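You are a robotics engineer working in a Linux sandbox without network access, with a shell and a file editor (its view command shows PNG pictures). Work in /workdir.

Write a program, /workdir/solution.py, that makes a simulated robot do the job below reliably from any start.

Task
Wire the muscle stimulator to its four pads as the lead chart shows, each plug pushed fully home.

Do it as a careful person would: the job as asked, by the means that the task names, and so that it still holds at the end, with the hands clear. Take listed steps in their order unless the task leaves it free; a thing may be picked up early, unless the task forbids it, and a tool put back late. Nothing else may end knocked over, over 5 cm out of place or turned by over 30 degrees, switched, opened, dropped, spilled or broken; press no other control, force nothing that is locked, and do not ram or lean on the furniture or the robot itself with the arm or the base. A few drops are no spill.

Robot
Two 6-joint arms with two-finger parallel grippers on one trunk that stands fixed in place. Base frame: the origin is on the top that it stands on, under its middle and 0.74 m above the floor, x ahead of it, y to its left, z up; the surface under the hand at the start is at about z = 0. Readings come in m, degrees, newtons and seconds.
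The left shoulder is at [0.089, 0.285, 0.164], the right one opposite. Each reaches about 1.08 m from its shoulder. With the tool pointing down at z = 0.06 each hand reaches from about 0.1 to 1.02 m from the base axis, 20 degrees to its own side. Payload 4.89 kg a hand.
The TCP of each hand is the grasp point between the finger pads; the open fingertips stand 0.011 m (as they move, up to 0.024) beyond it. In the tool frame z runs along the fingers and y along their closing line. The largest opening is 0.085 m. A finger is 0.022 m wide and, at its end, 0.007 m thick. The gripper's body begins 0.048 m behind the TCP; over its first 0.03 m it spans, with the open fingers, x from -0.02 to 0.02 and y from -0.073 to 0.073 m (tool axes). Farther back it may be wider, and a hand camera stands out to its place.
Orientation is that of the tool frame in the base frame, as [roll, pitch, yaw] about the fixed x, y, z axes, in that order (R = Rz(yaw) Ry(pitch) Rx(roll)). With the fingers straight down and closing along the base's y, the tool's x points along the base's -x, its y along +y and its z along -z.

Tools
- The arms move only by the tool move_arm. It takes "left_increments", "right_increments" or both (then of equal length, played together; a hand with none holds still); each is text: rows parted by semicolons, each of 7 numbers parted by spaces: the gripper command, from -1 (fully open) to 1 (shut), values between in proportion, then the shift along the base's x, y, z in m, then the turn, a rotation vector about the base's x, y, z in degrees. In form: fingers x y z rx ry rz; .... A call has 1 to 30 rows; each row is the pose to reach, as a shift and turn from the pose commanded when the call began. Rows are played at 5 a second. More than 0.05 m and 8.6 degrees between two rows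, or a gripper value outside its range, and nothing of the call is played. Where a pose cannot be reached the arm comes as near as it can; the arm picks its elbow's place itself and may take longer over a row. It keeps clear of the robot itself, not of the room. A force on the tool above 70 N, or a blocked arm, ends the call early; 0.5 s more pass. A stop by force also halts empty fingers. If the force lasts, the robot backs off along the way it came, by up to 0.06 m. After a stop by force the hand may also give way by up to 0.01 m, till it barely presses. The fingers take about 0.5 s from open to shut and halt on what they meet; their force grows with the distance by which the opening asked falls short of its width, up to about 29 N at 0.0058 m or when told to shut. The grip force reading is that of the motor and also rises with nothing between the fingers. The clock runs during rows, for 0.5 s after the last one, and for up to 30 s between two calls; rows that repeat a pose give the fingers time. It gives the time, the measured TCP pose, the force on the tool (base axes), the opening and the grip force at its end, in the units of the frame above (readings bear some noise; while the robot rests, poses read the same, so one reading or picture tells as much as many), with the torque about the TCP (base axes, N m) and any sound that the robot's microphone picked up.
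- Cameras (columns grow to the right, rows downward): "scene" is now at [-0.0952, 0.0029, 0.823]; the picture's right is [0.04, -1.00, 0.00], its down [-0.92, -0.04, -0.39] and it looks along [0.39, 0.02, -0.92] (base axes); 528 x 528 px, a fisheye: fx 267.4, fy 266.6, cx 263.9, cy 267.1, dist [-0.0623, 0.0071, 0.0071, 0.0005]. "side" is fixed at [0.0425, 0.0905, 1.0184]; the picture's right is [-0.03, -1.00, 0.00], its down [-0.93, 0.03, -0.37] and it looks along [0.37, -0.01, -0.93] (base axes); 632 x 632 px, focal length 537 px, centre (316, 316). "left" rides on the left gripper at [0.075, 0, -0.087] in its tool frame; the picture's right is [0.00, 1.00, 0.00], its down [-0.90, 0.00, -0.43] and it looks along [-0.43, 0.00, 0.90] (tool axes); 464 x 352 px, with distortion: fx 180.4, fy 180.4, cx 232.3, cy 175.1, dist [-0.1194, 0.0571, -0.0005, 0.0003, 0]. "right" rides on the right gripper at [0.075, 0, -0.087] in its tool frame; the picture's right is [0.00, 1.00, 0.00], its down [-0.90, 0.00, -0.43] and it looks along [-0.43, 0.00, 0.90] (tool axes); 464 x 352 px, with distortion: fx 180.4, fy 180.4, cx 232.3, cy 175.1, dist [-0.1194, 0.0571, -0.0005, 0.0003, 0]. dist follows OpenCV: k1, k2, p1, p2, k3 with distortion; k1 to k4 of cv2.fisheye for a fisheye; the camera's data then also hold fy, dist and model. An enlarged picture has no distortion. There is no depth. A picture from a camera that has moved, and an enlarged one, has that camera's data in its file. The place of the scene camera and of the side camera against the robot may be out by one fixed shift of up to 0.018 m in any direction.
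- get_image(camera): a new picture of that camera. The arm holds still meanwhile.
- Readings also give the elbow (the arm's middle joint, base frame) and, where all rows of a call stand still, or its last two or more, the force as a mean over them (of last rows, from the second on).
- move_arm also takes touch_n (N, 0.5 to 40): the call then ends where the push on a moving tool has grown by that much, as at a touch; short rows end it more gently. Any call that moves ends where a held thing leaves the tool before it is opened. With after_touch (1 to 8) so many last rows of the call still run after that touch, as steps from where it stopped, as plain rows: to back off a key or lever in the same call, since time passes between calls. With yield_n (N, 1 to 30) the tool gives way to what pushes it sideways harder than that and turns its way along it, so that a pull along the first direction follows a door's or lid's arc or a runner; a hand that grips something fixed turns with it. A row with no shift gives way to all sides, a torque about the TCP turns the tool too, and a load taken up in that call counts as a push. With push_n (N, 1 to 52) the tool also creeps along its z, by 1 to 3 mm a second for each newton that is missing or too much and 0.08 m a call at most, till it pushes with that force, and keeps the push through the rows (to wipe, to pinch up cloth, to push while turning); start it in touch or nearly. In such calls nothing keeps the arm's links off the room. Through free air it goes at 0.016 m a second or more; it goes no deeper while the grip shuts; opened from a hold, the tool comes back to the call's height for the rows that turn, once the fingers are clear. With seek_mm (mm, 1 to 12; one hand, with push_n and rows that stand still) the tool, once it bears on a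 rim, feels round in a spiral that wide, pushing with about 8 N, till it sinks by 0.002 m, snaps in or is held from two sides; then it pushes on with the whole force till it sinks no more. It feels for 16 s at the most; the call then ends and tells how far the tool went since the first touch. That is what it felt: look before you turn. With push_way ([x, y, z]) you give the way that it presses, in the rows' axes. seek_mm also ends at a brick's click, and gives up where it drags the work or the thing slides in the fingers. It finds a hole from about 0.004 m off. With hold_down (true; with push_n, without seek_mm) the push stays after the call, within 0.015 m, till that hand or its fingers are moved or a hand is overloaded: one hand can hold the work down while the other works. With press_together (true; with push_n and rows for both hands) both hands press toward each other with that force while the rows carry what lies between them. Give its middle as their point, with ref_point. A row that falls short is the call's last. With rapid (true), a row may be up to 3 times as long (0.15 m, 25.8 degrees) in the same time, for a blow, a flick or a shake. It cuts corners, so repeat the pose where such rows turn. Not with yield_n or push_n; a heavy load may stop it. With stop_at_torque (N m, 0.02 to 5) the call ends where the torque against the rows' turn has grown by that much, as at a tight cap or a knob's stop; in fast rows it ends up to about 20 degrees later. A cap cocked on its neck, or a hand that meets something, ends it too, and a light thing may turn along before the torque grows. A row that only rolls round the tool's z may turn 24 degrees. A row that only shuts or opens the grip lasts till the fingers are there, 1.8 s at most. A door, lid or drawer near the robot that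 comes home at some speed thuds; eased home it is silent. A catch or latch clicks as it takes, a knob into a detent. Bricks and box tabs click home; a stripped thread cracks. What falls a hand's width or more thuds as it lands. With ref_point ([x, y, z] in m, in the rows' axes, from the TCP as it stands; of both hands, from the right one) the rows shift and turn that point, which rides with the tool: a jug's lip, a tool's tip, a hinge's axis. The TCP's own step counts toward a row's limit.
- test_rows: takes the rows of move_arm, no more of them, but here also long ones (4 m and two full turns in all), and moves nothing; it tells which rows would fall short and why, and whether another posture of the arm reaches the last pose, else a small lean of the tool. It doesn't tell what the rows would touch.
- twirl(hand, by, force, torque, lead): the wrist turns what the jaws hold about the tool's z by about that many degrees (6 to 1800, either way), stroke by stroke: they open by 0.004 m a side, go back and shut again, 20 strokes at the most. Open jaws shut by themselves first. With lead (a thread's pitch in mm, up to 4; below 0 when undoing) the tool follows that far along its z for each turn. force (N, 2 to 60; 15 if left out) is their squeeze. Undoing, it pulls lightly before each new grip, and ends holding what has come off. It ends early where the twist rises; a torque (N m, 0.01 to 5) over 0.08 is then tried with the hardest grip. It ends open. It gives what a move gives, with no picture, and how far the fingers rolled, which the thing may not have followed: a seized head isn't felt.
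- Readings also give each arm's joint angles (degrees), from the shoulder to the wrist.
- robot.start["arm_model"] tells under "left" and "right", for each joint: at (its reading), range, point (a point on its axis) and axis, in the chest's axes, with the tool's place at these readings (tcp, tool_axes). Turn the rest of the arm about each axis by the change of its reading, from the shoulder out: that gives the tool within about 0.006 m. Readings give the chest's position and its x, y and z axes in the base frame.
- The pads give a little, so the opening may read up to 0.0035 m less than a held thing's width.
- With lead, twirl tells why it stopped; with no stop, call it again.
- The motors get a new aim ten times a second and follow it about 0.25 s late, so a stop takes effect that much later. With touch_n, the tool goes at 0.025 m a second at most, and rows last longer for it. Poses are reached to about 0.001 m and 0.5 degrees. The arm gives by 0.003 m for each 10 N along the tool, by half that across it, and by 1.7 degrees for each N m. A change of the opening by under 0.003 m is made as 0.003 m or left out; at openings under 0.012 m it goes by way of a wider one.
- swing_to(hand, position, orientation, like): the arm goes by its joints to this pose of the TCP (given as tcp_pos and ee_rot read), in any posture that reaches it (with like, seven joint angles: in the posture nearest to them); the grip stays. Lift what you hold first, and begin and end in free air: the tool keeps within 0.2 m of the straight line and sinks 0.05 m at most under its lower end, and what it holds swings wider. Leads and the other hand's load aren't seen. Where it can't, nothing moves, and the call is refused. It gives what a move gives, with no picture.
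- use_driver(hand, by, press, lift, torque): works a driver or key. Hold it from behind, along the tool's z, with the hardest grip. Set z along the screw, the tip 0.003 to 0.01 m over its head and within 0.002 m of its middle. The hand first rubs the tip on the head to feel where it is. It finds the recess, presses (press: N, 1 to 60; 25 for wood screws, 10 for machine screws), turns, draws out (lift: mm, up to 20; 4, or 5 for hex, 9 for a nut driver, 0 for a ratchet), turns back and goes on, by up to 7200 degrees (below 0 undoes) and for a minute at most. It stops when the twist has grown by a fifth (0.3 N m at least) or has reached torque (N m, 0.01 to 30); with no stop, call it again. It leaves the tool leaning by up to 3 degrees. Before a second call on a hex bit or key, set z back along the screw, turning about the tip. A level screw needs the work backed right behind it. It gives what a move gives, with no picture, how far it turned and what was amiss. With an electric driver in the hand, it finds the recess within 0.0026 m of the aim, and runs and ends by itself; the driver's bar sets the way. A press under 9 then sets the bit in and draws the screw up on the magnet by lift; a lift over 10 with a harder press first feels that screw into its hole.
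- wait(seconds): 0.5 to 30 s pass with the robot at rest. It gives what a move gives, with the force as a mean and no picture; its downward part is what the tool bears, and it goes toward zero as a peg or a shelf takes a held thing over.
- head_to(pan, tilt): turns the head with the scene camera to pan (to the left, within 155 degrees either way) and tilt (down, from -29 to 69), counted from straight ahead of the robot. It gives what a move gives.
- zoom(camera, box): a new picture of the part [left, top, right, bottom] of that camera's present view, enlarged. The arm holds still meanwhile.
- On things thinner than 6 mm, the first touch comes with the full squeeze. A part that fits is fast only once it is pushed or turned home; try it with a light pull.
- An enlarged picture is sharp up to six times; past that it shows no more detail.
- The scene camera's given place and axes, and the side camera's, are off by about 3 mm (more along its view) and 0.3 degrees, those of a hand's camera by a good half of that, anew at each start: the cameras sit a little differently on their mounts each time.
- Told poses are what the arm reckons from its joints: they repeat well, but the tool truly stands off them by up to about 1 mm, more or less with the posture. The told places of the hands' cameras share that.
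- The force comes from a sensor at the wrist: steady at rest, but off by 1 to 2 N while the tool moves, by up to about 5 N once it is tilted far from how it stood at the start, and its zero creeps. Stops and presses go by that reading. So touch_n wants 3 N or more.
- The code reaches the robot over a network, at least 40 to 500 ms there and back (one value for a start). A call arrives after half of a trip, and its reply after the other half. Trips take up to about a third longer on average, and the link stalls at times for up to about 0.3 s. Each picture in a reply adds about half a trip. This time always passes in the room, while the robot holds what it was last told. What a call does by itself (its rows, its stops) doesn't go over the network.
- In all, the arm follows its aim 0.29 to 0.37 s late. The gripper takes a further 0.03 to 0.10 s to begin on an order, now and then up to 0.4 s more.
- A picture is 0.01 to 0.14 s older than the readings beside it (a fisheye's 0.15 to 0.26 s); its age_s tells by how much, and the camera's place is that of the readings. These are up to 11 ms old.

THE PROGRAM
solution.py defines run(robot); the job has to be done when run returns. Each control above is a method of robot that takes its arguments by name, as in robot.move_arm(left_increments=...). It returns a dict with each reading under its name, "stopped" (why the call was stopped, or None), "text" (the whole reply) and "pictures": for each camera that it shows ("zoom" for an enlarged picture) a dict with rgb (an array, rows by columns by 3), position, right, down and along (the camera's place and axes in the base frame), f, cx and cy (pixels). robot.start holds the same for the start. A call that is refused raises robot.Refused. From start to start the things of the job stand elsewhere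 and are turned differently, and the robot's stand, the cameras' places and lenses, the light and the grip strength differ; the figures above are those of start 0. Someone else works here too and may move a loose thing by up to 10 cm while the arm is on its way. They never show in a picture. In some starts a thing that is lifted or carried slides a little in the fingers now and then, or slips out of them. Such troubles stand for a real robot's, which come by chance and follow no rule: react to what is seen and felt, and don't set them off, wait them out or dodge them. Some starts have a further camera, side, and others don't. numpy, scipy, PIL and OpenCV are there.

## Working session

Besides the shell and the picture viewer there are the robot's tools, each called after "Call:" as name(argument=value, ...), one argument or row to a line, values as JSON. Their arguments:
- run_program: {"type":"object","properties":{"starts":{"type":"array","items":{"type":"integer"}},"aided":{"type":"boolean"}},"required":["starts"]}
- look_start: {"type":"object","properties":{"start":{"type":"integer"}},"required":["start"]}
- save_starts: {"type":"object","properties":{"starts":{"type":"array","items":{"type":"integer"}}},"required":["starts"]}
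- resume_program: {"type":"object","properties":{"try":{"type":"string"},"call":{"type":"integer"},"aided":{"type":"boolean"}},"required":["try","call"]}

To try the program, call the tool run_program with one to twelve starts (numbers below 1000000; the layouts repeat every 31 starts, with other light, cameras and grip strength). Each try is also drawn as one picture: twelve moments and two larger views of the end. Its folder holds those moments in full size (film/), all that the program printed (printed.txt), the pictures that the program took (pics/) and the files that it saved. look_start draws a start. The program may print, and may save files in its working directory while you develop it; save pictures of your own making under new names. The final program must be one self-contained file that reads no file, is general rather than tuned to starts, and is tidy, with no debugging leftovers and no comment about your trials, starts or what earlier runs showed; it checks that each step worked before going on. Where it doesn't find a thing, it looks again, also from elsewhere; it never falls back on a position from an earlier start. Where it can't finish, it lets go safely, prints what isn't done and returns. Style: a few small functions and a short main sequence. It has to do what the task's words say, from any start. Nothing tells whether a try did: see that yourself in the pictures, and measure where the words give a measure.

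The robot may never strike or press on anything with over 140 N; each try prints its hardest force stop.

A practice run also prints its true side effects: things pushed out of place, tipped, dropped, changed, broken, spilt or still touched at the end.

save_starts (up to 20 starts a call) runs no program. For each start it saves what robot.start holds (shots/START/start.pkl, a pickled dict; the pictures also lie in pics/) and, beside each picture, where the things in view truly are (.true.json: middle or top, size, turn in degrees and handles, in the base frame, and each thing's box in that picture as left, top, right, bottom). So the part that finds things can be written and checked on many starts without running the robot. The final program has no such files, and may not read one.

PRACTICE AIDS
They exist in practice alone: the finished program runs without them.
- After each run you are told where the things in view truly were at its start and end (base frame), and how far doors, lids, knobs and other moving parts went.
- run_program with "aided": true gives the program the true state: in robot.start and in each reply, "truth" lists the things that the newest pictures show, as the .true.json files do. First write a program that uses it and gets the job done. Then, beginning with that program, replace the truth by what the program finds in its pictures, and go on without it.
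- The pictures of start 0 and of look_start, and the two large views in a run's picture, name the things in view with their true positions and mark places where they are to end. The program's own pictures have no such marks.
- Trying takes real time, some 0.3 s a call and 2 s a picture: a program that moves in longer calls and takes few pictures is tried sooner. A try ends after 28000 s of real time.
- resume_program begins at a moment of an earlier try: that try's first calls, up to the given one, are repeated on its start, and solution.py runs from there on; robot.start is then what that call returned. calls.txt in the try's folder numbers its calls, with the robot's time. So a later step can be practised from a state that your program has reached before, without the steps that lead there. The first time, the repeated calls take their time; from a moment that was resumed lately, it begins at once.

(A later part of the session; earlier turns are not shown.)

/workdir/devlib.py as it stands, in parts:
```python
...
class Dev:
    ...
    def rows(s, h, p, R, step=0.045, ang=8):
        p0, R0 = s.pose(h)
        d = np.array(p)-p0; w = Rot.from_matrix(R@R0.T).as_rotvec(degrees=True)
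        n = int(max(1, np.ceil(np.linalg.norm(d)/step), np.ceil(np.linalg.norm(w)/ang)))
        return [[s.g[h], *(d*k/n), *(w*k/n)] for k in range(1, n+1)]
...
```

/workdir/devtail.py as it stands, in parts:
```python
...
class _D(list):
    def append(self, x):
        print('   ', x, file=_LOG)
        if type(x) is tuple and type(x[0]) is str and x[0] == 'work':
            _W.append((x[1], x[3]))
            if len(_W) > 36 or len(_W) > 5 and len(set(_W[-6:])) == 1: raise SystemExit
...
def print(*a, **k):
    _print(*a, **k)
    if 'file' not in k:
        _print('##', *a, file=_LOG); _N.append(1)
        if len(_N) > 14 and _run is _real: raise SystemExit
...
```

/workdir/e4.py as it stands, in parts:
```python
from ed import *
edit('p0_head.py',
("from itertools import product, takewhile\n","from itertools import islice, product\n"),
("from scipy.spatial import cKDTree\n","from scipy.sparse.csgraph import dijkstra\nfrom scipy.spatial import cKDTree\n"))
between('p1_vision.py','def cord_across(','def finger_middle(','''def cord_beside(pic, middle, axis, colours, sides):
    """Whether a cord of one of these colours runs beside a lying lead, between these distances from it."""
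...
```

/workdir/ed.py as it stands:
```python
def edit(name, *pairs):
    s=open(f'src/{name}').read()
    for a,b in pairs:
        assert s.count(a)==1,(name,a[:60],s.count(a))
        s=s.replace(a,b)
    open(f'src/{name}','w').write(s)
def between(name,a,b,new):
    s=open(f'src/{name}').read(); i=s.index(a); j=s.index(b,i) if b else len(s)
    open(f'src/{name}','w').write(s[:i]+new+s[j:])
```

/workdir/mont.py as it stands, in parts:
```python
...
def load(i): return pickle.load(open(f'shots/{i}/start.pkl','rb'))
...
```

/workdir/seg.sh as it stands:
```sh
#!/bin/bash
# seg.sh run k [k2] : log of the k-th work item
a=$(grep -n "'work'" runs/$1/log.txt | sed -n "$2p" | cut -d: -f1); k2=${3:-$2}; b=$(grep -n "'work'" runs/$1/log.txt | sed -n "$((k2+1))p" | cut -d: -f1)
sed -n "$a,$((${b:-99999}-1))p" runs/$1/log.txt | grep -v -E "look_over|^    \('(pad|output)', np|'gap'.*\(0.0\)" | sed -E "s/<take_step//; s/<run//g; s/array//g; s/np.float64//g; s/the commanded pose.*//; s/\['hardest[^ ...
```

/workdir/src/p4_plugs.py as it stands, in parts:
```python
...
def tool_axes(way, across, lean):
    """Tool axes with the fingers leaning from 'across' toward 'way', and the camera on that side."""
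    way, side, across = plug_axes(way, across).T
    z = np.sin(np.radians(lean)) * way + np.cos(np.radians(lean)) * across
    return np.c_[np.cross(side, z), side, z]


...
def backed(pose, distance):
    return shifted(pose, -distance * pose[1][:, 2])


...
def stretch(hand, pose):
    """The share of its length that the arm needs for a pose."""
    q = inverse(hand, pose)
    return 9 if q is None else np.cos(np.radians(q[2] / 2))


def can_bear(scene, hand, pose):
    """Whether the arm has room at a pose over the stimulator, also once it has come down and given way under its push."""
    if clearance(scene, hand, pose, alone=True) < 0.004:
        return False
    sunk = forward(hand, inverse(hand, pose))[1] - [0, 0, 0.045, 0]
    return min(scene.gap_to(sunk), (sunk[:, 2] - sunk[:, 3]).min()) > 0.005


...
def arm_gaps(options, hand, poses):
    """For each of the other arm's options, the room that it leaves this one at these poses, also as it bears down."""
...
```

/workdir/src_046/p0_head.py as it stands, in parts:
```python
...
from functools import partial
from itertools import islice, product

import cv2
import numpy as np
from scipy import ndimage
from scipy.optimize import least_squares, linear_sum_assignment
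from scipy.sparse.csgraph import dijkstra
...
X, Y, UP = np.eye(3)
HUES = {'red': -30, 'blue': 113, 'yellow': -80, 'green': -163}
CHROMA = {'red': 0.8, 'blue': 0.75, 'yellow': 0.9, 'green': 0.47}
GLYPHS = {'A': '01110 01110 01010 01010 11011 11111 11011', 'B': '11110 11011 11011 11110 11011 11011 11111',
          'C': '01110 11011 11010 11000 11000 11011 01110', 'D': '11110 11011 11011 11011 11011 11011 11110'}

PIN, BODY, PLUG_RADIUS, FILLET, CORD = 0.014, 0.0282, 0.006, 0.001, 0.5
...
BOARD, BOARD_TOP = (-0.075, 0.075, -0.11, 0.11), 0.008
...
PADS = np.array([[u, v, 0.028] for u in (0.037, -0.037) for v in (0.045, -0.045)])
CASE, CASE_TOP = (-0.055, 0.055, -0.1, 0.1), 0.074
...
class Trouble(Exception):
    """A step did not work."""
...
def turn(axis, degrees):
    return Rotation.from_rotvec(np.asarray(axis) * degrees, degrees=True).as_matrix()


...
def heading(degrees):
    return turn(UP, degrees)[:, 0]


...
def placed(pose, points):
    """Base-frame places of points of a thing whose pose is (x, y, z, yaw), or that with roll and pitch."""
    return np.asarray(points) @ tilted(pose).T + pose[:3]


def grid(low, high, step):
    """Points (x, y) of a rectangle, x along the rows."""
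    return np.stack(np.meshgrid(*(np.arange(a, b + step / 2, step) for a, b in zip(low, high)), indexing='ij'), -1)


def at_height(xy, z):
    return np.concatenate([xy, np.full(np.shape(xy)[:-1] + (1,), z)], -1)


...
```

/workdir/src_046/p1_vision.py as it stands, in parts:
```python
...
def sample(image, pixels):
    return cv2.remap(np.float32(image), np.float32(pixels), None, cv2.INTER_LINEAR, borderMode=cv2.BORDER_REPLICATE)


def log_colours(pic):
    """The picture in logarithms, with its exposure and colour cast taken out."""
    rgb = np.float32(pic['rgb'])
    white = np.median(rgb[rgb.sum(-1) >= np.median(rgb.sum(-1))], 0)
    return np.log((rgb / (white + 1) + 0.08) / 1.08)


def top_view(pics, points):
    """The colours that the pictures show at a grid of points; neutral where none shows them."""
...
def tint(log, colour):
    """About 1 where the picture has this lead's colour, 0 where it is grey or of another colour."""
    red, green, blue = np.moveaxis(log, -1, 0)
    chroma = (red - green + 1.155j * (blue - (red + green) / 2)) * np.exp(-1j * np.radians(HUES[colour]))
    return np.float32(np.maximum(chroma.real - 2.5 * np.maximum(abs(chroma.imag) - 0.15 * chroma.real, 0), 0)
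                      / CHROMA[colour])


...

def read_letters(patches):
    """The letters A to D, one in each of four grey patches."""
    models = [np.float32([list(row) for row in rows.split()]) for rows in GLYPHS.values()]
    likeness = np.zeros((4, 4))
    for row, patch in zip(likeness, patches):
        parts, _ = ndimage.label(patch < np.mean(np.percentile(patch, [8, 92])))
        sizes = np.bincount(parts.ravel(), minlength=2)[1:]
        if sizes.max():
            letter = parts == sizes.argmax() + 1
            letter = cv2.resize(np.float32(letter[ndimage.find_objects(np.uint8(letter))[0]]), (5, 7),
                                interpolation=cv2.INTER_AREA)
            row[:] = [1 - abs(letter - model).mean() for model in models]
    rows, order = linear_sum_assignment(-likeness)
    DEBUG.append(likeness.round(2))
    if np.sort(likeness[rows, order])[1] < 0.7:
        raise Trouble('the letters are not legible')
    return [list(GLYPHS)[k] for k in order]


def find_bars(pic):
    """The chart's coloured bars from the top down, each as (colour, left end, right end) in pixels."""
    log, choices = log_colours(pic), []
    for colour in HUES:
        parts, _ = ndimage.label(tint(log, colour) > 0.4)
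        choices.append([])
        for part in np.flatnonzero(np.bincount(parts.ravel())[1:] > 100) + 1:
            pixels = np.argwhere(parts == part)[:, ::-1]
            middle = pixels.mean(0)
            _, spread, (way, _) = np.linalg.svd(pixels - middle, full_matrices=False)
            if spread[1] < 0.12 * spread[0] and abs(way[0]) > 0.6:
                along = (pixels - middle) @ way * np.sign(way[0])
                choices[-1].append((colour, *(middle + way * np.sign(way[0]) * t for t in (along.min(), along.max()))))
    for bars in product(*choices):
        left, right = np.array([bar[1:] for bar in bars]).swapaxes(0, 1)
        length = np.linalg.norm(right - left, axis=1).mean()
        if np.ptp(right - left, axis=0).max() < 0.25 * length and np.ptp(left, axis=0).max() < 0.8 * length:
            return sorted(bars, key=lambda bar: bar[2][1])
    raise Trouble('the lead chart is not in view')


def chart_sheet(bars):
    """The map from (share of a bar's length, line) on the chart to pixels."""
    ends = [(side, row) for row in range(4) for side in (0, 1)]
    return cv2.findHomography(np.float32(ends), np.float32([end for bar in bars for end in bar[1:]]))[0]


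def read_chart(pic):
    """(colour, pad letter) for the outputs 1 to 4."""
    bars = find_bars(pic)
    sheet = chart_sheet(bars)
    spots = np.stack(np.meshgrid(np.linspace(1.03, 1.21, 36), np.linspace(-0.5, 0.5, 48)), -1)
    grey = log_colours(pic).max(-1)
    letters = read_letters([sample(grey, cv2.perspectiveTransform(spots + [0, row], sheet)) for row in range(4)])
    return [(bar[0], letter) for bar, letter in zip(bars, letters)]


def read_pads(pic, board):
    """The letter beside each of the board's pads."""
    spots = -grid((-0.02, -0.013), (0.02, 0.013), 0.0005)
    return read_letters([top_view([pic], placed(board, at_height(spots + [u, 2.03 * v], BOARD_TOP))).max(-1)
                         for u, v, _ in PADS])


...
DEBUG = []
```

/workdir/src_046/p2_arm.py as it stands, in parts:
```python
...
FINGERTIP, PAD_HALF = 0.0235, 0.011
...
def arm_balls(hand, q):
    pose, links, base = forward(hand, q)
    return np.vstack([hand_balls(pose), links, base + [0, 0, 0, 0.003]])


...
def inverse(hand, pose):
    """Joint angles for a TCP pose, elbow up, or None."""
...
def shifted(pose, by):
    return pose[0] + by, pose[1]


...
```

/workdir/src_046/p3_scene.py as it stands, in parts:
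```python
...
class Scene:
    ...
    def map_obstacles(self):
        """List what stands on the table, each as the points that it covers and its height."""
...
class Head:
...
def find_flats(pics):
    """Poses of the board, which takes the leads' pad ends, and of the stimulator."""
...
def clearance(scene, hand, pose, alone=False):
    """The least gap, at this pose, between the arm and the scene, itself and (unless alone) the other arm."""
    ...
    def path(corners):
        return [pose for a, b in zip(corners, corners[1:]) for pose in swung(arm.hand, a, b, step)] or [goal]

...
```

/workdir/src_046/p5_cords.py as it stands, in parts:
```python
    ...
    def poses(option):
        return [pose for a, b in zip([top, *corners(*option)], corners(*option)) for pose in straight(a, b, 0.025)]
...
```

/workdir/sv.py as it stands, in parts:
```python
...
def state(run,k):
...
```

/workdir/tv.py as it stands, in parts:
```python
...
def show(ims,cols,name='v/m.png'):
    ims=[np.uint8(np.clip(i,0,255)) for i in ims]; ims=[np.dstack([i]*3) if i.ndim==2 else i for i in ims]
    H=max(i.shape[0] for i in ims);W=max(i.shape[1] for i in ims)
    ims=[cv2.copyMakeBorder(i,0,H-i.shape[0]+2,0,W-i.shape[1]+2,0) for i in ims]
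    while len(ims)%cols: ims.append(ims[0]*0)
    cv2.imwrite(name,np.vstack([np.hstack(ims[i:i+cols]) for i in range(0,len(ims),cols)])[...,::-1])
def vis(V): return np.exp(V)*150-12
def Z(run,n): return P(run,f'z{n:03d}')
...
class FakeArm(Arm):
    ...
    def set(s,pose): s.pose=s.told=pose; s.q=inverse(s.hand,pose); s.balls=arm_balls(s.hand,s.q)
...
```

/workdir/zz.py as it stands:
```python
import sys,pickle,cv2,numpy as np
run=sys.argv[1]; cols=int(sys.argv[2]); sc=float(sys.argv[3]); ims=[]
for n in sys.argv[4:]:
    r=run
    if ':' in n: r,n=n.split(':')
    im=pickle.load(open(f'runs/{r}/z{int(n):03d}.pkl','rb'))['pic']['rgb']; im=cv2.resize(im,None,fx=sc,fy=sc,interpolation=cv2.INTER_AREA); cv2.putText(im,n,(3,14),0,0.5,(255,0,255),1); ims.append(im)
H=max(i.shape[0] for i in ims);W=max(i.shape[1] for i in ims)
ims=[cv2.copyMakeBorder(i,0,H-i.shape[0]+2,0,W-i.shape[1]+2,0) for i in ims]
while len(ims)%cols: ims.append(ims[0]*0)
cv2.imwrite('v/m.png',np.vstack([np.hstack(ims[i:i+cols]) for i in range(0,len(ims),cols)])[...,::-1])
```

View /workdir/v/m.png

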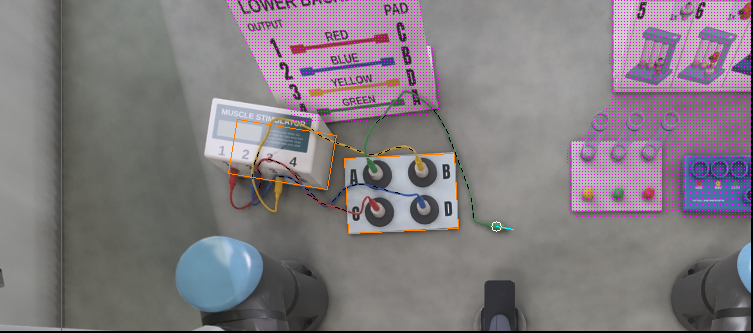

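```bash
cd /workdir && head -30 runs/046_start76/log.txt | cut -c1-200; python zz.py 046_start76 3 0.9 1 2 5; tail -30 runs/046_start76/printed.txt | cut -c1-250
```

```text
3 t5 clear_the_view<run<run r [ 0.1426 -0.2064  0.6725] [180, 0, -147] F [-0.9, 0.4, -0.3] w 0.0255 0.0   
4 t8 clear_the_view<run<run l [0.2846 0.4624 0.6721] [180, 0, -134] F [-0.1, 0.1, -0.2] w 0.026 0.1   
5 t10 clear_the_view<run<run r [-0.0398 -0.2139  0.672 ] [-180, 0, -100] F [-0.5, 0.6, 0.0] w 0.0255 0.1   
6 t15 clear_the_view<run<run l [-0.0401  0.2133  0.672 ] [-180, 0, 100] F [0.6, -0.2, 0.2] w 0.026 0.2   
7 z001 look<look_over<look_at_chart scene real 11
8 z002 look<look_at_chart<read_wiring scene real 12
9 z003 look<look_over<read_wiring scene real 12
10 z004 look<look_over<read_wiring scene real 13
    ('pad', np.float32(0.73))
    ('output', np.float32(0.59))
11 z005 look<read_wiring<run scene real 15
    [[0.82 0.72 0.63 0.71]
 [0.67 0.9  0.74 0.9 ]
 [0.68 0.81 0.82 0.81]
 [0.66 0.83 0.62 0.82]]
    [[0.67 0.83 0.84 0.84]
 [0.67 0.88 0.74 0.89]
 [0.66 0.86 0.75 0.93]
 [0.81 0.71 0.63 0.71]]
12 z006 look<look_over<survey scene real 16
13 z007 look<look_over<survey scene real 17
14 z008 look<look_over<survey scene real 17
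    ('pad', np.float32(0.74))
    ('output', np.float32(0.59))
15 z009 look<calibrate<run right real 22
    ('lens', np.float64(0.0005))
16 z010 look<calibrate<run left real 23
    ('lens', np.float64(-0.0024000000000000002))
17 t23 travel<carry<calibrate r [0.0888 0.0923 0.5027] [-180, 16, -110] F [-0.1, 0.8, -1.5] w 0.0255 0.1   
18 t27 travel<carry<calibrate r [0.2197 0.1976 0.1885] [-180, 28, -120] F [0.7, 1.7, -2.4] w 0.0255 0.0   
green lead: something lies in the way of the fingers
green lead: something lies in the way of the fingers
green lead: there is no room to hold the stimulator
green lead: there is no room to move it
no lead can be worked on
green lead: there is no room to move it
no lead can be worked on
green lead: there is no room to move it
no lead can be worked on
green lead: there is no room to move it
no lead can be worked on
green lead: there is no room to move it
no lead can be worked on
green lead: there is no room to move it
no lead can be worked on
```

View /workdir/v/m.png

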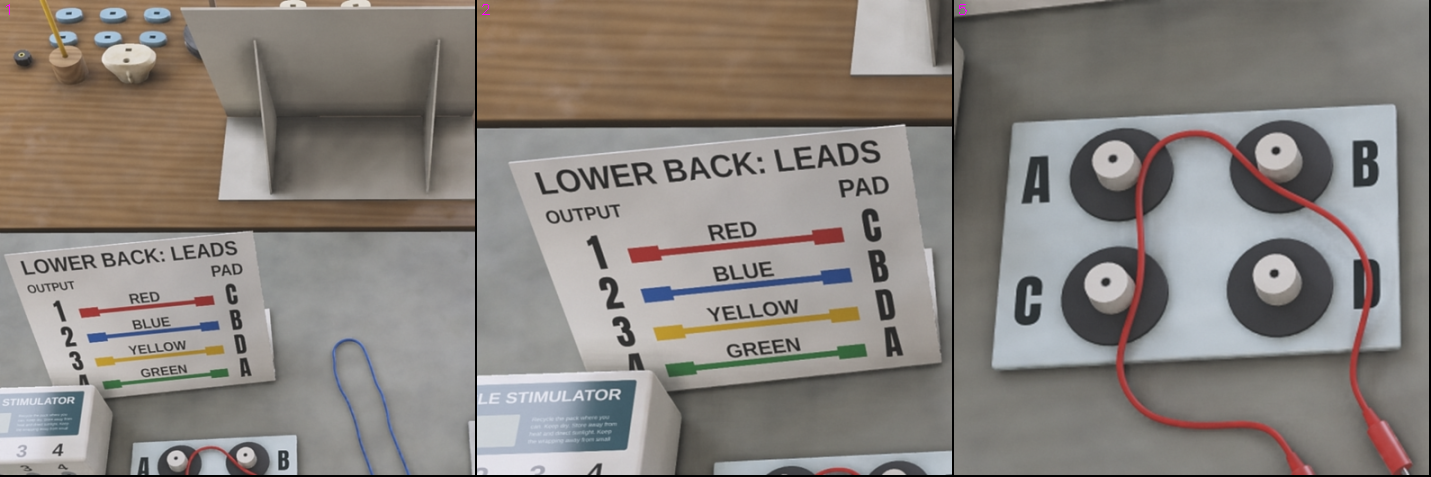

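```bash
cd /workdir && cat > lt.py <<'EOF'
# collect chart and board pictures of all runs
from tv1 import *
import os,re
out=[]
for d in sorted(glob.glob('runs/*')):
    run=d[5:]
    if not os.path.exists(f'{d}/z005.pkl'): continue
    try: zs=[Z(run,k) for k in range(1,9) if os.path.exists(f'{d}/z{k:03d}.pkl')]
    except Exception as e: print(run,e); continue
    ch=[z for z in zs if z['who'].startswith('look<look_at_chart')]; bo=[z for z in zs if z['who'].startswith('look<read_wiring')]; ov=[z for z in zs if z['who'].startswith('look<look_over<read_wiring')]
    if ch and bo and ov:
        board=find_flats([z['pic'] for z in ov])['pad']; out.append((run,ch[-1]['pic'],bo[0]['pic'],board))
        try: print(run,''.join(l for _,l in read_chart(ch[-1]['pic'])),''.join(read_pads(bo[0]['pic'],board)),end=' | ')
        except Trouble as t: print(run,t)
pickle.dump(out,open('letters.pkl','wb')); print(len(out))
EOF
python lt.py
```

```text
016_start11 CBDA ABCD | 018_start11 CBDA ABCD | 021_start0 CBDA ABCD | 021_start11 CBDA ABCD | 022_start11 CBDA ABCD | 022_start14 CBDA ABCD | 022_start17 CBDA ABCD | 022_start2 CBDA ABCD | 022_start6 CBDA ABCD | 022_start7 CBDA ABCD | 023_start10 CBDA ABCD | 023_start11 CBDA ABCD | 023_start14 CBDA ABCD | 023_start2 CBDA ABCD | 024_start10 CBDA ABCD | 024_start11 CBDA ABCD | 024_start14 CBDA ABCD | 024_start2 CBDA ABCD | 027_start10 CBDA ABCD | 027_start14 CBDA ABCD | 027_start19 CBDA ABCD | 027_start6 CBDA ABCD | 028_start1 CBDA ABCD | 028_start14 CBDA ABCD | 028_start6 CBDA ABCD | 028_start8 CBDA ABCD | 030_start14 CBDA ABCD | 030_start3 CBDA ABCD | 030_start5 CBDA ABCD | 030_start6 CBDA ABCD | 033_start14 CBDA ABCD | 033_start20 CBDA ABCD | 033_start4 CBDA ABCD | 033_start9 CBDA ABCD | 034_start14 CBDA ABCD | 034_start20 CBDA ABCD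 | 034_start4 CBDA ABCD | 034_start9 CBDA ABCD | 035_start12 CBDA ABCD | 035_start14 CBDA ABCD | 035_start20 CBDA ABCD | 035_start4 CBDA ABCD | 042_start13 CBDA ABCD | 042_start15 CBDA ABCD | 042_start16 CBDA ABCD | 042_start18 CBDA ABCD | 042_start45 CBDA ABCD | 042_start51 CBDA ABCD | 045_start13 CBDA ABCD | 045_start36 CBDA ABCD | 045_start37 CBDA ABCD | 045_start44 CBDA ABCD | 045_start50 CBDA ABCD | 045_start82 CBDA ABCD | 046_start113 CBDA ABCD | 046_start32 CBDA ABCD | 046_start35 CBDA ABCD | 046_start40 CBDA ABCD | 046_start41 CBDA ABCD | 046_start76 CBDA ADCB | 60
```

```bash
cd /workdir && cat > q.py <<'EOF'
from tv1 import *
D=pickle.load(open('letters.pkl','rb')); seen=set(); ims=[]
for run,ch,bo,board in D:
    s=run.split('start')[1]
    if s in seen: continue
    seen.add(s)
    sheet=chart_sheet(find_bars(ch)); spots=np.stack(np.meshgrid(np.linspace(1.03,1.21,36),np.linspace(-0.5,0.5,48)),-1)
    a=[sample(log_colours(ch),cv2.perspectiveTransform(spots+[0,row],sheet)) for row in range(4)]
    spots=-grid((-0.02,-0.013),(0.02,0.013),0.0005)
    b=[top_view([bo],placed(board,at_height(spots+[u,2.03*v],BOARD_TOP))) for u,v,_ in PADS]
    im=np.hstack([cv2.resize(vis(p)*1.3,(53,81)) for p in a+b]); cv2.putText(im,s,(1,10),0,0.35,(255,0,255),1); ims.append(im)
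show(ims,3)
EOF
python q.py
```

```text
(no output)
```

View /workdir/v/m.png

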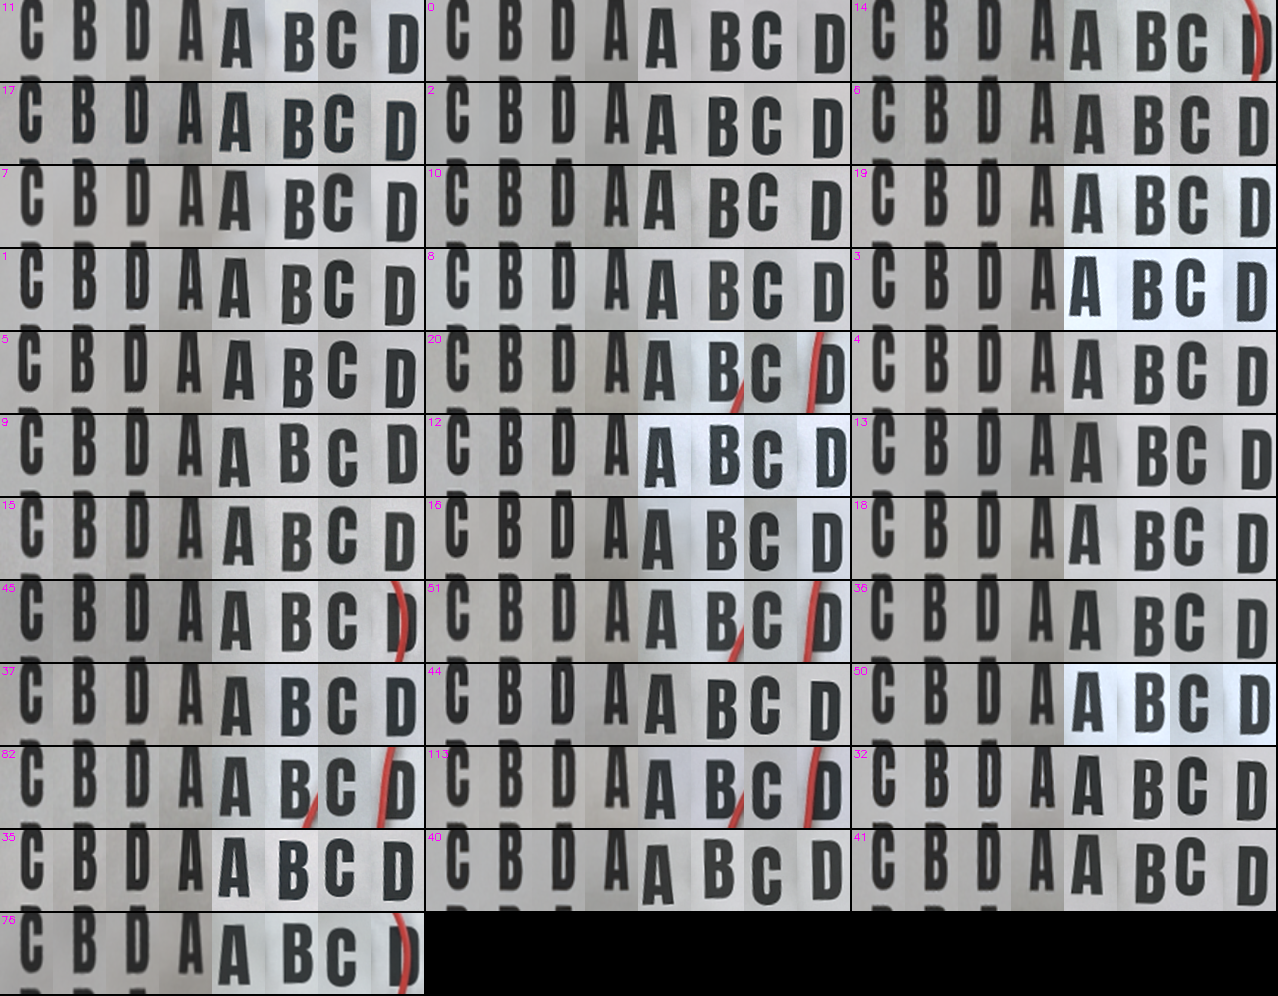

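```bash
cd /workdir && cat > q.py <<'EOF'
from tv1 import *
D=pickle.load(open('letters.pkl','rb'))
acc={k:[] for k in 'ABCD'}; sizes=[]
for run,ch,bo,board in D:
    if int(run.split('start')[1])%31 in (14,20): continue
    spots=-grid((-0.024,-0.016),(0.024,0.016),0.00025)
    for k,(u,v,_) in zip('ABCD',PADS):
        g=np.exp(top_view([bo],placed(board,at_height(spots+[u,2.03*v],BOARD_TOP))).mean(-1))
        d,l=np.percentile(g,[8,70]); ink=np.clip((l-g)/(l-d),0,1)
        parts,_=ndimage.label(ink>0.5); big=parts==np.bincount(parts.ravel())[1:].argmax()+1
        b=ndimage.find_objects(np.uint8(big))[0]; sizes.append((ord(k),*np.array(big[b].shape)/4))
        acc[k].append(cv2.resize(np.float32(big[b]),(7,11),interpolation=cv2.INTER_AREA))
sizes=np.array(sizes)
for k in 'ABCD':
    print(k,np.median(sizes[sizes[:,0]==ord(k)],0)[1:], repr(' '.join(''.join(str(int(round(x*9))) for x in r) for r in np.median(acc[k],0))))
cs=[]
for run,ch,bo,board in D:
    sheet=chart_sheet(find_bars(ch)); spots=np.stack(np.meshgrid(np.linspace(1.03,1.23,201),np.linspace(-0.7,0.5,121)),-1)
    for row in range(4):
        g=np.exp(sample(log_colours(ch),cv2.perspectiveTransform(spots+[0,row],sheet)).mean(-1))
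        d,l=np.percentile(g,[8,70]); parts,_=ndimage.label(g<(d+l)/2); big=parts==np.bincount(parts.ravel())[1:].argmax()+1
        b=ndimage.find_objects(np.uint8(big))[0]; cs.append((row,b[0].start/100-0.7,b[0].stop/100-0.7,b[1].start/1000+1.03,b[1].stop/1000+1.03))
cs=np.array(cs); np.set_printoptions(precision=3)
for r in range(4): print(np.percentile(cs[cs[:,0]==r,1:],[0,50,100],axis=0).T.ravel())
EOF
python q.py
```

```text
A [30.  15.5] '0698880 0799991 0898992 0995993 2993993 3992994 4991895 5995996 6999997 7972698 8950498'
B [30.  14.8] '7999871 8997997 8980898 8980897 8998992 8998994 8980898 8980799 9970898 9999996 8999861'
C [29.2 14.5] '0589851 5999996 8981899 8980899 8980344 8980000 8970676 9970898 9981998 6999996 0589851'
D [30. 15.] '8898861 8999997 8980899 8980799 8980899 8980898 8980898 8980898 9980898 9999995 9999861'
[-0.56  -0.55  -0.54   0.25   0.25   0.26   1.092  1.1    1.102  1.17   1.178  1.179]
[-0.56  -0.55  -0.55   0.25   0.26   0.26   1.092  1.099  1.101  1.171  1.178  1.18 ]
[-0.56  -0.55  -0.55   0.25   0.26   0.26   1.092  1.098  1.101  1.172  1.178  1.179]
[-0.56  -0.55  -0.55   0.26   0.26   0.27   1.091  1.096  1.099  1.175  1.181  1.183]
```

```bash
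cd /workdir && cat ed.py && cat > q.py <<'EOF'
from ed import *
edit('p0_head.py',
("""GLYPHS = {'A': '01110 01110 01010 01010 11011 11111 11011', 'B': '11110 11011 11011 11110 11011 11011 11111',
          'C': '01110 11011 11010 11000 11000 11011 01110', 'D': '11110 11011 11011 11011 11011 11011 11110'}
""","""GLYPHS = {'A': '0698880 0799991 0898992 0995993 2993993 3992994 4991895 5995996 6999997 7972698 8950498',
          'B': '7999871 8997997 8980898 8980897 8998992 8998994 8980898 8980799 9970898 9999996 8999861',
          'C': '0589851 5999996 8981899 8980899 8980344 8980000 8970676 9970898 9981998 6999996 0589851',
          'D': '8898861 8999997 8980899 8980799 8980899 8980898 8980898 8980898 9980898 9999995 9999861'}
LETTER_SPOTS = np.stack(np.meshgrid(np.arange(-23, 24) / 21, np.arange(-26, 27) / 33), -1)
"""),
("from itertools import islice, product","from itertools import islice, permutations, product"),
("import numpy as np\n","import numpy as np\nfrom numpy.lib.stride_tricks import sliding_window_view\n"),
("least_squares, linear_sum_assignment","least_squares"))
between('p1_vision.py','def read_letters','def find_bars','''def letter_misfits(patch):
    """How unlike each of the letters a patch of a picture is, leaving out what a cord covers."""
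    grey = np.exp(patch.mean(-1))
    grey[ndimage.maximum_filter(np.max([tint(patch, colour) for colour in HUES], 0), 3) > 0.4] = np.nan
    dark, light = np.nanpercentile(grey, [5, 70])
    windows = sliding_window_view(np.clip((light - grey) / (light - dark + 1e-3), 0, 1), (39, 27))
    glyphs = [np.float32([list(row) for row in rows.split()]) / 9 for rows in GLYPHS.values()]
    return [np.nanmean((windows - ndimage.gaussian_filter(np.pad(np.kron(glyph, np.ones((3, 3))), 3), 1)) ** 2, (2, 3)).min()
            for glyph in glyphs]


def read_letters(patches):
    """The letters A to D, one in each of four patches."""
    misfits = np.array([letter_misfits(patch) for patch in patches])
    (best, order), (second, _) = sorted((misfits[range(4), order].sum(), order) for order in permutations(range(4)))[:2]
    DEBUG.append(('letters', order, round(best, 3), round(second - best, 3)))
    if not best < min(0.4, second - 0.004):
        raise Trouble('the letters are not legible')
    return [list(GLYPHS)[k] for k in order]


''')
edit('p1_vision.py',
("""    sheet = chart_sheet(bars)
    spots = np.stack(np.meshgrid(np.linspace(1.03, 1.21, 36), np.linspace(-0.5, 0.5, 48)), -1)
    grey = log_colours(pic).max(-1)
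    letters = read_letters([sample(grey, cv2.perspectiveTransform(spots + [0, row], sheet)) for row in range(4)])
""","""    sheet, spots = chart_sheet(bars), LETTER_SPOTS * [0.081, 0.81] + [1.139, -0.145]
    letters = read_letters([sample(log_colours(pic), cv2.perspectiveTransform(spots + [0, row], sheet)) for row in range(4)])
"""),
("""    spots = -grid((-0.02, -0.013), (0.02, 0.013), 0.0005)
    return read_letters([top_view([pic], placed(board, at_height(spots + [u, 2.03 * v], BOARD_TOP))).max(-1)
                         for u, v, _ in PADS])
""","""    spots = LETTER_SPOTS[..., ::-1] * [-0.03, -0.015]
    return read_letters([top_view([pic], placed(board, at_height(spots + [u, 2.03 * v], BOARD_TOP))) for u, v, _ in PADS])
"""))
EOF
python q.py; cat > q.py <<'EOF'
from tv1 import *
import tv
D=pickle.load(open('letters.pkl','rb')); seen=set()
for run,ch,bo,board in D:
    s=run.split('start')[1]
    if s in seen: continue
    seen.add(s); DEBUG.clear(); t=time.time()
    a=''.join(l for _,l in read_chart(ch)); b=''.join(read_pads(bo,board))
    print(run,a,b,[tuple(map(float,d[2:])) for d in DEBUG if d[0]=='letters'],round(time.time()-t,2))
EOF
python q.py
```

```text
def edit(name, *pairs):
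    s=open(f'src/{name}').read()
    for a,b in pairs:
        assert s.count(a)==1,(name,a[:60],s.count(a))
        s=s.replace(a,b)
    open(f'src/{name}','w').write(s)
def between(name,a,b,new):
    s=open(f'src/{name}').read(); i=s.index(a); j=s.index(b,i) if b else len(s)
    open(f'src/{name}','w').write(s[:i]+new+s[j:])
016_start11 CBDA ABCD [(0.064, 0.031), (0.094, 0.03)] 0.28
021_start0 CBDA ABCD [(0.07, 0.034), (0.099, 0.026)] 0.34
022_start14 CBDA ABCD [(0.067, 0.031), (0.082, 0.022)] 0.28
022_start17 CBDA ABCD [(0.077, 0.031), (0.087, 0.03)] 0.29
022_start2 CBDA ABCD [(0.077, 0.031), (0.092, 0.033)] 0.26
022_start6 CBDA ABCD [(0.071, 0.032), (0.079, 0.033)] 0.26
022_start7 CBDA ABCD [(0.063, 0.03), (0.086, 0.034)] 0.23
023_start10 CBDA ABCD [(0.072, 0.03), (0.091, 0.035)] 0.24
027_start19 CBDA ABCD [(0.067, 0.031), (0.082, 0.031)] 0.24
028_start1 CBDA ABCD [(0.087, 0.03), (0.092, 0.034)] 0.24
028_start8 CBDA ABCD [(0.075, 0.03), (0.091, 0.031)] 0.24
030_start3 CBDA ABCD [(0.071, 0.032), (0.089, 0.031)] 0.25
030_start5 CBDA ABCD [(0.082, 0.032), (0.108, 0.033)] 0.25
033_start20 CBDA ABCD [(0.07, 0.031), (0.094, 0.035)] 0.24
033_start4 CBDA ABCD [(0.061, 0.031), (0.078, 0.032)] 0.24
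033_start9 CBDA ABCD [(0.073, 0.032), (0.097, 0.03)] 0.25
035_start12 CBDA ABCD [(0.083, 0.03), (0.092, 0.03)] 0.27
042_start13 CBDA ABCD [(0.073, 0.032), (0.086, 0.03)] 0.26
042_start15 CBDA ABCD [(0.065, 0.029), (0.092, 0.031)] 0.26
042_start16 CBDA ABCD [(0.084, 0.031), (0.09, 0.031)] 0.25
042_start18 CBDA ABCD [(0.064, 0.031), (0.083, 0.03)] 0.27
042_start45 CBDA ABCD [(0.082, 0.029), (0.09, 0.02)] 0.26
042_start51 CBDA ABCD [(0.061, 0.031), (0.085, 0.039)] 0.26
045_start36 CBDA ABCD [(0.071, 0.031), (0.077, 0.033)] 0.26
045_start37 CBDA ABCD [(0.076, 0.031), (0.092, 0.029)] 0.28
045_start44 CBDA ABCD [(0.077, 0.03), (0.097, 0.032)] 0.26
045_start50 CBDA ABCD [(0.071, 0.03), (0.081, 0.03)] 0.26
045_start82 CBDA ABCD [(0.066, 0.031), (0.09, 0.038)] 0.27
046_start113 CBDA ABCD [(0.063, 0.032), (0.085, 0.036)] 0.26
046_start32 CBDA ABCD [(0.082, 0.03), (0.095, 0.028)] 0.27
046_start35 CBDA ABCD [(0.081, 0.03), (0.11, 0.028)] 0.28
046_start40 CBDA ABCD [(0.073, 0.03), (0.093, 0.029)] 0.28
046_start41 CBDA ABCD [(0.069, 0.03), (0.092, 0.033)] 0.28
046_start76 CBDA ABCD [(0.064, 0.03), (0.082, 0.019)] 0.28
```

```bash
cd /workdir && cat > q.py <<'EOF'
from tv1 import *
D=pickle.load(open('letters.pkl','rb')); rng=np.random.default_rng(0); res=[]
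spots = LETTER_SPOTS[..., ::-1] * [-0.03, -0.015]
cols=[np.log(np.array(c)) for c in ((0.9,0.25,0.25),(0.22,0.33,0.7),(0.95,0.75,0.25),(0.3,0.55,0.32))]
for it in range(150):
    run,ch,bo,board=D[rng.integers(len(D))]; ps=[]
    for u,v,_ in PADS:
        p=top_view([bo], placed(board, at_height(spots + [u, 2.03 * v], BOARD_TOP)))
        if rng.random()<0.75:
            a=rng.uniform(0,np.pi); d=spots@[np.cos(a),np.sin(a)]-rng.uniform(-0.008,0.008); w=0.0021 if rng.random()<0.85 else 0.006
            p=p-0.35*np.exp(-((d-0.003)/0.002)**2)[...,None]
            m=ndimage.gaussian_filter(np.float32(abs(d)<w),0.6)[...,None]; p=np.log(np.exp(p)*(1-m)+m*np.exp(cols[rng.integers(4)]))
        ps.append(np.float32(p))
    DEBUG.clear()
    try: r=''.join(read_letters(ps))
    except Trouble: r='?'
    res.append((r,float(DEBUG[-1][2]),float(DEBUG[-1][3])))
print(sorted(res,key=lambda r:r[2])[:14], max(r[1] for r in res), [r for r in res if r[0]!='ABCD'])
EOF
python q.py
```

```text
[('?', 0.086, 0.002), ('?', 0.091, 0.002), ('?', 0.094, 0.002), ('?', 0.098, 0.003), ('ABCD', 0.085, 0.006), ('ABCD', 0.09, 0.006), ('ABCD', 0.109, 0.007), ('ABCD', 0.092, 0.007), ('ABCD', 0.088, 0.008), ('ABCD', 0.083, 0.008), ('ABCD', 0.078, 0.009), ('ABCD', 0.095, 0.01), ('ABCD', 0.099, 0.01), ('ABCD', 0.083, 0.011)] 0.115 [('?', 0.086, 0.002), ('?', 0.098, 0.003), ('?', 0.091, 0.002), ('?', 0.094, 0.002)]
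```

```bash
cd /workdir && cat > q.py <<'EOF'
from sv import *
np.set_printoptions(precision=3,suppress=True,linewidth=200)
sc,pics=state('046_start76',23)
sc.poses['output']=np.array([0.3516, 0.4356, 0.0029, -9.1921, -0.3539, -0.3226]); sc.map_obstacles()
at=(np.array([0.2549,0.384,0.0553]),Rotation.from_euler('xyz',[180,12,-9],degrees=True).as_matrix())
sc.arms['left'].set(at); way=heading(-9.2); rng=np.random.default_rng(0); found=[]; t=time.time()
for k in range(20000):
    u,v,side,lean,yaw=rng.uniform([-0.02,-0.088,-120,15,-180],[0.043,0.088,120,70,180])
    R = turn(heading(side + 90), lean) @ tool_axes(heading(yaw), -UP, 0)
    pose = placed(sc.poses['output'], [u, v, CASE_TOP + 0.02]) - FINGERTIP * R[:, 2], R
    if stretch('right', pose) < 0.97 and can_bear(sc, 'right', pose): found.append(((u,v,side,lean,yaw),pose,arm_balls('right',inverse('right',pose))))
print(len(found),time.time()-t)
g=arm_gaps(found,'left',[at,shifted(at,0.01*way)])
for k in np.argsort(-g)[:16]: print(round(g[k],4), np.array(found[k][0]), round(clearance(sc,'right',backed(found[k][1],0.06)),4), round(stretch('right',found[k][1]),3))
EOF
python q.py; python - <<'EOF'
import pickle
z=pickle.load(open('/workdir/runs/046_start76/z165.pkl','rb'))
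for t in z['truth'] or []: print(t)
EOF
```

```text
924 10.642072677612305
-0.0374 [ -0.019  -0.087 -85.872  53.72  176.979] 0.0205 0.659
-0.0379 [  -0.008   -0.088  -79.137   46.894 -135.599] 0.0179 0.688
-0.0449 [  -0.015   -0.083  -75.015   57.809 -152.983] 0.0157 0.68
-0.0486 [  -0.016   -0.083  -80.693   55.117 -136.257] 0.0204 0.672
-0.0504 [   0.012   -0.087 -108.654   67.026 -133.108] 0.003 0.639
-0.0508 [   0.026   -0.077 -110.55    58.312 -100.159] 0.0186 0.66
-0.0578 [  -0.001   -0.087 -101.213   64.671  -79.904] -0.0037 0.638
-0.0653 [   0.02    -0.083 -100.984   50.851   86.525] 0.0173 0.666
-0.0712 [  0.01   -0.076 -98.445  67.702  55.111] -0.0122 0.658
-0.0745 [   0.009   -0.079 -103.786   61.906  -89.627] 0.0096 0.65
-0.0747 [  -0.002   -0.087 -104.328   52.371  103.676] 0.0037 0.65
-0.075 [  0.002  -0.083 -98.031  68.773  27.143] -0.0194 0.648
-0.0769 [  -0.004   -0.085 -109.585   66.852  129.862] 0.0108 0.638
-0.0785 [  -0.01    -0.087 -115.      53.231  -17.8  ] 0.0124 0.649
-0.0798 [   0.024   -0.082 -103.617   57.323 -122.255] 0.0168 0.654
-0.0817 [   0.037   -0.079 -108.262   52.346 -120.131] 0.0137 0.669
{'name': 'red lead', 'centre': [0.259, 0.388, 0.047], 'corners': [[0.233, 0.239, 0.073], [0.269, 0.515, 0.036], [0.238, 0.518, 0.022], [0.223, 0.245, 0.083]], 'top_z': 0.09}
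{'name': 'red plug', 'centre': [0.233, 0.239, 0.04], 'size': [0.012, 0.012, 0.052], 'yaw': 76.0, 'tilt': 0, 'foot_top_z': [0.014, 0.066]}
{'name': 'red plug', 'centre': [0.293, 0.511, 0.036], 'size': [0.012, 0.012, 0.052], 'yaw': -97.0, 'tilt': 90, 'foot_top_z': [0.029, 0.043]}
{'name': 'blue lead', 'centre': [0.264, 0.325, 0.037], 'corners': [[0.238, 0.149, 0.064], [0.28, 0.451, 0.022], [0.241, 0.477, 0.027], [0.237, 0.149, 0.077]], 'top_z': 0.081}
{'name': 'blue plug', 'centre': [0.238, 0.149, 0.04], 'size': [0.012, 0.012, 0.052], 'yaw': -115.0, 'tilt': 0, 'foot_top_z': [0.014, 0.066]}
{'name': 'blue plug', 'centre': [0.284, 0.469, 0.036], 'size': [0.012, 0.012, 0.052], 'yaw': 80.0, 'tilt': 90, 'foot_top_z': [0.028, 0.045]}
{'name': 'yellow lead', 'centre': [0.312, 0.341, 0.068], 'corners': [[0.311, 0.153, 0.068], [0.314, 0.156, 0.084], [0.279, 0.459, 0.061], [0.231, 0.445, 0.025]], 'top_z': 0.105}
{'name': 'yellow plug', 'centre': [0.277, 0.424, 0.035], 'size': [0.012, 0.012, 0.052], 'yaw': 83.0, 'tilt': 92, 'foot_top_z': [0.027, 0.044]}
{'name': 'yellow plug', 'centre': [0.311, 0.153, 0.04], 'size': [0.012, 0.012, 0.052], 'yaw': -80.0, 'tilt': 0, 'foot_top_z': [0.014, 0.066]}
{'name': 'green lead', 'centre': [0.328, 0.323, 0.068], 'corners': [[0.307, 0.242, 0.064], [0.412, 0.309, 0.05], [0.25, 0.403, 0.039], [0.222, 0.401, 0.032]], 'top_z': 0.092}
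{'name': 'green plug', 'centre': [0.264, 0.384, 0.036], 'size': [0.012, 0.012, 0.052], 'yaw': -104.0, 'tilt': 91, 'foot_top_z': [0.028, 0.044]}
{'name': 'green plug', 'centre': [0.307, 0.243, 0.04], 'size': [0.012, 0.012, 0.052], 'yaw': 144.0, 'tilt': 0, 'foot_top_z': [0.014, 0.066]}
```

```bash
cd /workdir && W=260 ./seg.sh 046_start113 1 2; grep -n "70 N" runs/046_start113/calls.txt runs/046_start113/printed.txt runs/042_start51/printed.txt | cut -c1-500; grep -n "limit at" runs/0[34]*/log.txt | cut -c1-220
```

```text
 ('work', 'red', ['pad', 'output'], 'slide_back', ([0.286, 0.444, 0. , 9. ]), ((0.045),))
27 t56 travel<slide_back r [0.2 0.2909 0.4502] [-161, 26, -54] F [-0.1, -1.0, -0.8] w 0.0 34.8 
28 t61 travel<slide_back r [0.2033 0.3794 0.0824] [-120, -4, 3] F [0.7, -1.7, -1.5] w 0.0 35.3 
29 t64 slide_back r [0.2021 0.4318 0.0527] [-120, -4, 3] F [0.2, -2.4, -1.4] w 0.0 34.7 
30 t67 slide_back r [0.219 0.435 0.0539] [-120, -4, 3] F [-0.6, -1.9, -1.4] w 0.0 34.7 row 8 (right hand): TOUCH; the 
31 t71 slide_back r [0.2601 0.4418 0.0578] [-120, -3, 3] F [-11.5, -3.7, -1.2] w 0.0 33.0 
32 t73 grip<release<let_go r [0.26 0.4418 0.0575] [-120, -3, 3] F [-0.6, -2.1, -1.6] w 0.026 0.1 
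33 t76 let_go<withdraw r [0.2666 0.3981 0.1529] [-120, -4, 3] F [0.7, -2.3, -2.0] w 0.026 0.0 
34 t81 travel<retire<withdraw r [0.1772 0.1968 0.5465] [-169, 24, -67] F [-0.1, -0.8, -0.6] w 0.026 0.1 
35 t85 travel<retire<withdraw r [-0.04 -0.214 0.6714] [-180, 0, -100] F [0.2, -0.3, 0.2] w 0.026 0.0 
 ('landing', 'right', ([ 0.114 , 0.1375, 0. , 160. ]), (0, 0), (0.0363137659729073), (([0.165, 0.035, 0. , 0. ]), 180))
 ('state', {'red': [], 'blue': [], 'yellow': [], 'green': []})
 ('work', 'red', ['pad', 'output'], 'move_lead', ([ 0.114 , 0.1375, 0. , 160. ]), '')
39 t99 travel<pinch<move_lead r [0.2185 0.1115 0.1455] [178, 0, 149] F [0.2, -0.5, 0.2] w 0.0201 0.1 
40 t100 travel<pinch<move_lead r [0.1139 0.1382 0.1131] [-180, 0, 160] F [0.1, -0.3, -0.2] w 0.0201 0.1 
41 z019 look<sight<pinch right real 88
42 t103 come_down<pinch<move_lead r [0.1159 0.1386 0.0448] [180, 0, 163] F [-0.4, -0.3, 0.1] w 0.0201 0.1 
43 t105 come_down<pinch<move_lead r [0.1158 0.1385 0.0242] [180, 0, 163] F [0.0, -0.6, 1.0] w 0.0201 0.1 row 6 (right hand): TOUCH; the 
44 z020 look<pinch<move_lead right real 91
45 t107 grip<take<pinch r [0.1158 0.1385 0.0243] [180, 0, 163] F [0.1, -0.1, 0.9] w 0.0015 37.3 
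46 t109 pinch<move_lead r [0.1159 0.1385 0.029 ] [180, 0, 163] F [0.2, 0.2, -0.2] w 0.0015 37.5 
47 t111 move_lead r [0.1157 0.138 0.2033] [-180, 0, 163] F [-0.1, -0.4, -0.3] w 0.0015 37.2 
48 t113 move_lead r [0.1159 0.1385 0.3717] [-180, 0, 163] F [-0.4, -0.5, -0.3] w 0.0015 37.7 
49 t116 move_lead r [0.1164 0.1383 0.5399] [-180, 0, 163] F [-0.1, -0.7, -0.5] w 0.0015 37.8 
50 t120 move_lead r [0.3242 0.0653 0.3452] [-180, 0, -180] F [-0.2, -0.3, -0.2] w 0.0012 43.1 ['stops so far: 1, the hardest at 70 N'] row 17 (right hand): the force on the tool passed its limit at 70 N (the readin
## red lead: the right arm did not get there: stopped in row 17 (right hand): the force on the tool passed its limit at 70 N (the readings are from after the stop); 
51 t121 put_back<withdraw r [0.3242 0.0652 0.375 ] [-180, 0, -180] F [0.0, -0.1, -0.7] w 0.0015 37.7 ['stops so far: 1, the hardest at 70 N'] 
52 t125 travel<put_back<withdraw r [0.1163 0.1384 0.064 ] [180, 0, 163] F [-0.4, -1.1, -0.7] w 0.0015 37.5 ['stops so far: 1, the hardest at 70 N'] 
53 t128 put_back<withdraw r [0.1153 0.1387 0.0271] [180, 0, 163] F [0.4, -0.2, 0.6] w 0.0015 37.0 ['stops so far: 1, the hardest at 70 N'] 
54 t130 grip<release<let_go r [0.1153 0.1387 0.0271] [180, 0, 163] F [0.2, 0.0, 0.5] w 0.026 0.1 ['stops so far: 1, the hardest at 70 N'] 
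55 t132 let_go<withdraw r [0.1149 0.138 0.1477] [180, 0, 163] F [-0.6, 0.0, -0.5] w 0.026 0.1 ['stops so far: 1, the hardest at 70 N'] 
56 t137 travel<retire<withdraw r [-0.0059 -0.2453 0.6814] [-180, 2, -115] F [0.1, 0.0, -0.1] w 0.026 0.1 ['stops so far: 1, the hardest at 70 N'] 
57 t139 travel<retire<withdraw r [-0.0393 -0.2134 0.6715] [-180, 0, -100] F [0.3, -0.1, 0.3] w 0.026 0.1 ['stops so far: 1, the hardest at 70 N'] 
 ('landing', 'right', ([ 0.144, 0.136, 0. , 20. ]), (0, 0), (0.04733748055924376), (([0.165, 0.035, 0. , 0. ]), 225))
 ('state', {'red': [], 'blue': [], 'yellow': [], 'green': []})
runs/046_start113/printed.txt:1:red lead: the right arm did not get there: stopped in row 17 (right hand): the force on the tool passed its limit at 70 N (the readings are from after the stop); the commanded pose is now the measured one
runs/033_start4/log.txt:651:398 t783 move_lead<take_step<run r [0.3033 0.0764 0.1036] [-178, -3, 30] F [-0.9, 1.8, 6.5] w 0.0024 15.3  ['stops so far: 1, the hardest at 100 N'] row 20 (right hand): the force on the tool 
runs/033_start4/log.txt:652:## green lead: the right arm did not get there: stopped in row 20 (right hand): the force on the tool passed its limit at 100 N (the readings are from after the stop); the commanded pose is no
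runs/033_start4/log.txt:654:400 t786 travel<put_back<withdraw r [0.2936 0.1923 0.1224] [-180, -16, 25] F [-1.4, -0.9, -0.7] w 0.0024 16.0  ['stops so far: 2, the hardest at 100 N'] row 8 (right hand): the force on the to
runs/042_start51/log.txt:71:45 t92 grip<take<pinch r [0.1233 0.1361 0.024 ] [-180, 0, 167] F [0.1, 0.1, 0.3] w 0.0033 4.4  ['stops so far: 1, the hardest at 70 N'] row 1 (right hand): the force on the tool passed its lim
runs/046_start113/log.txt:76:50 t120 move_lead<take_step<run r [0.3242 0.0653 0.3452] [-180, 0, -180] F [-0.2, -0.3, -0.2] w 0.0012 43.1  ['stops so far: 1, the hardest at 70 N'] row 17 (right hand): the force on the too
runs/046_start113/log.txt:77:## red lead: the right arm did not get there: stopped in row 17 (right hand): the force on the tool passed its limit at 70 N (the readings are from after the stop); the commanded pose is now 
```

```bash
cd /workdir && python sv.py 046_start113 1 2 3 13
```

```text
(no output)
```

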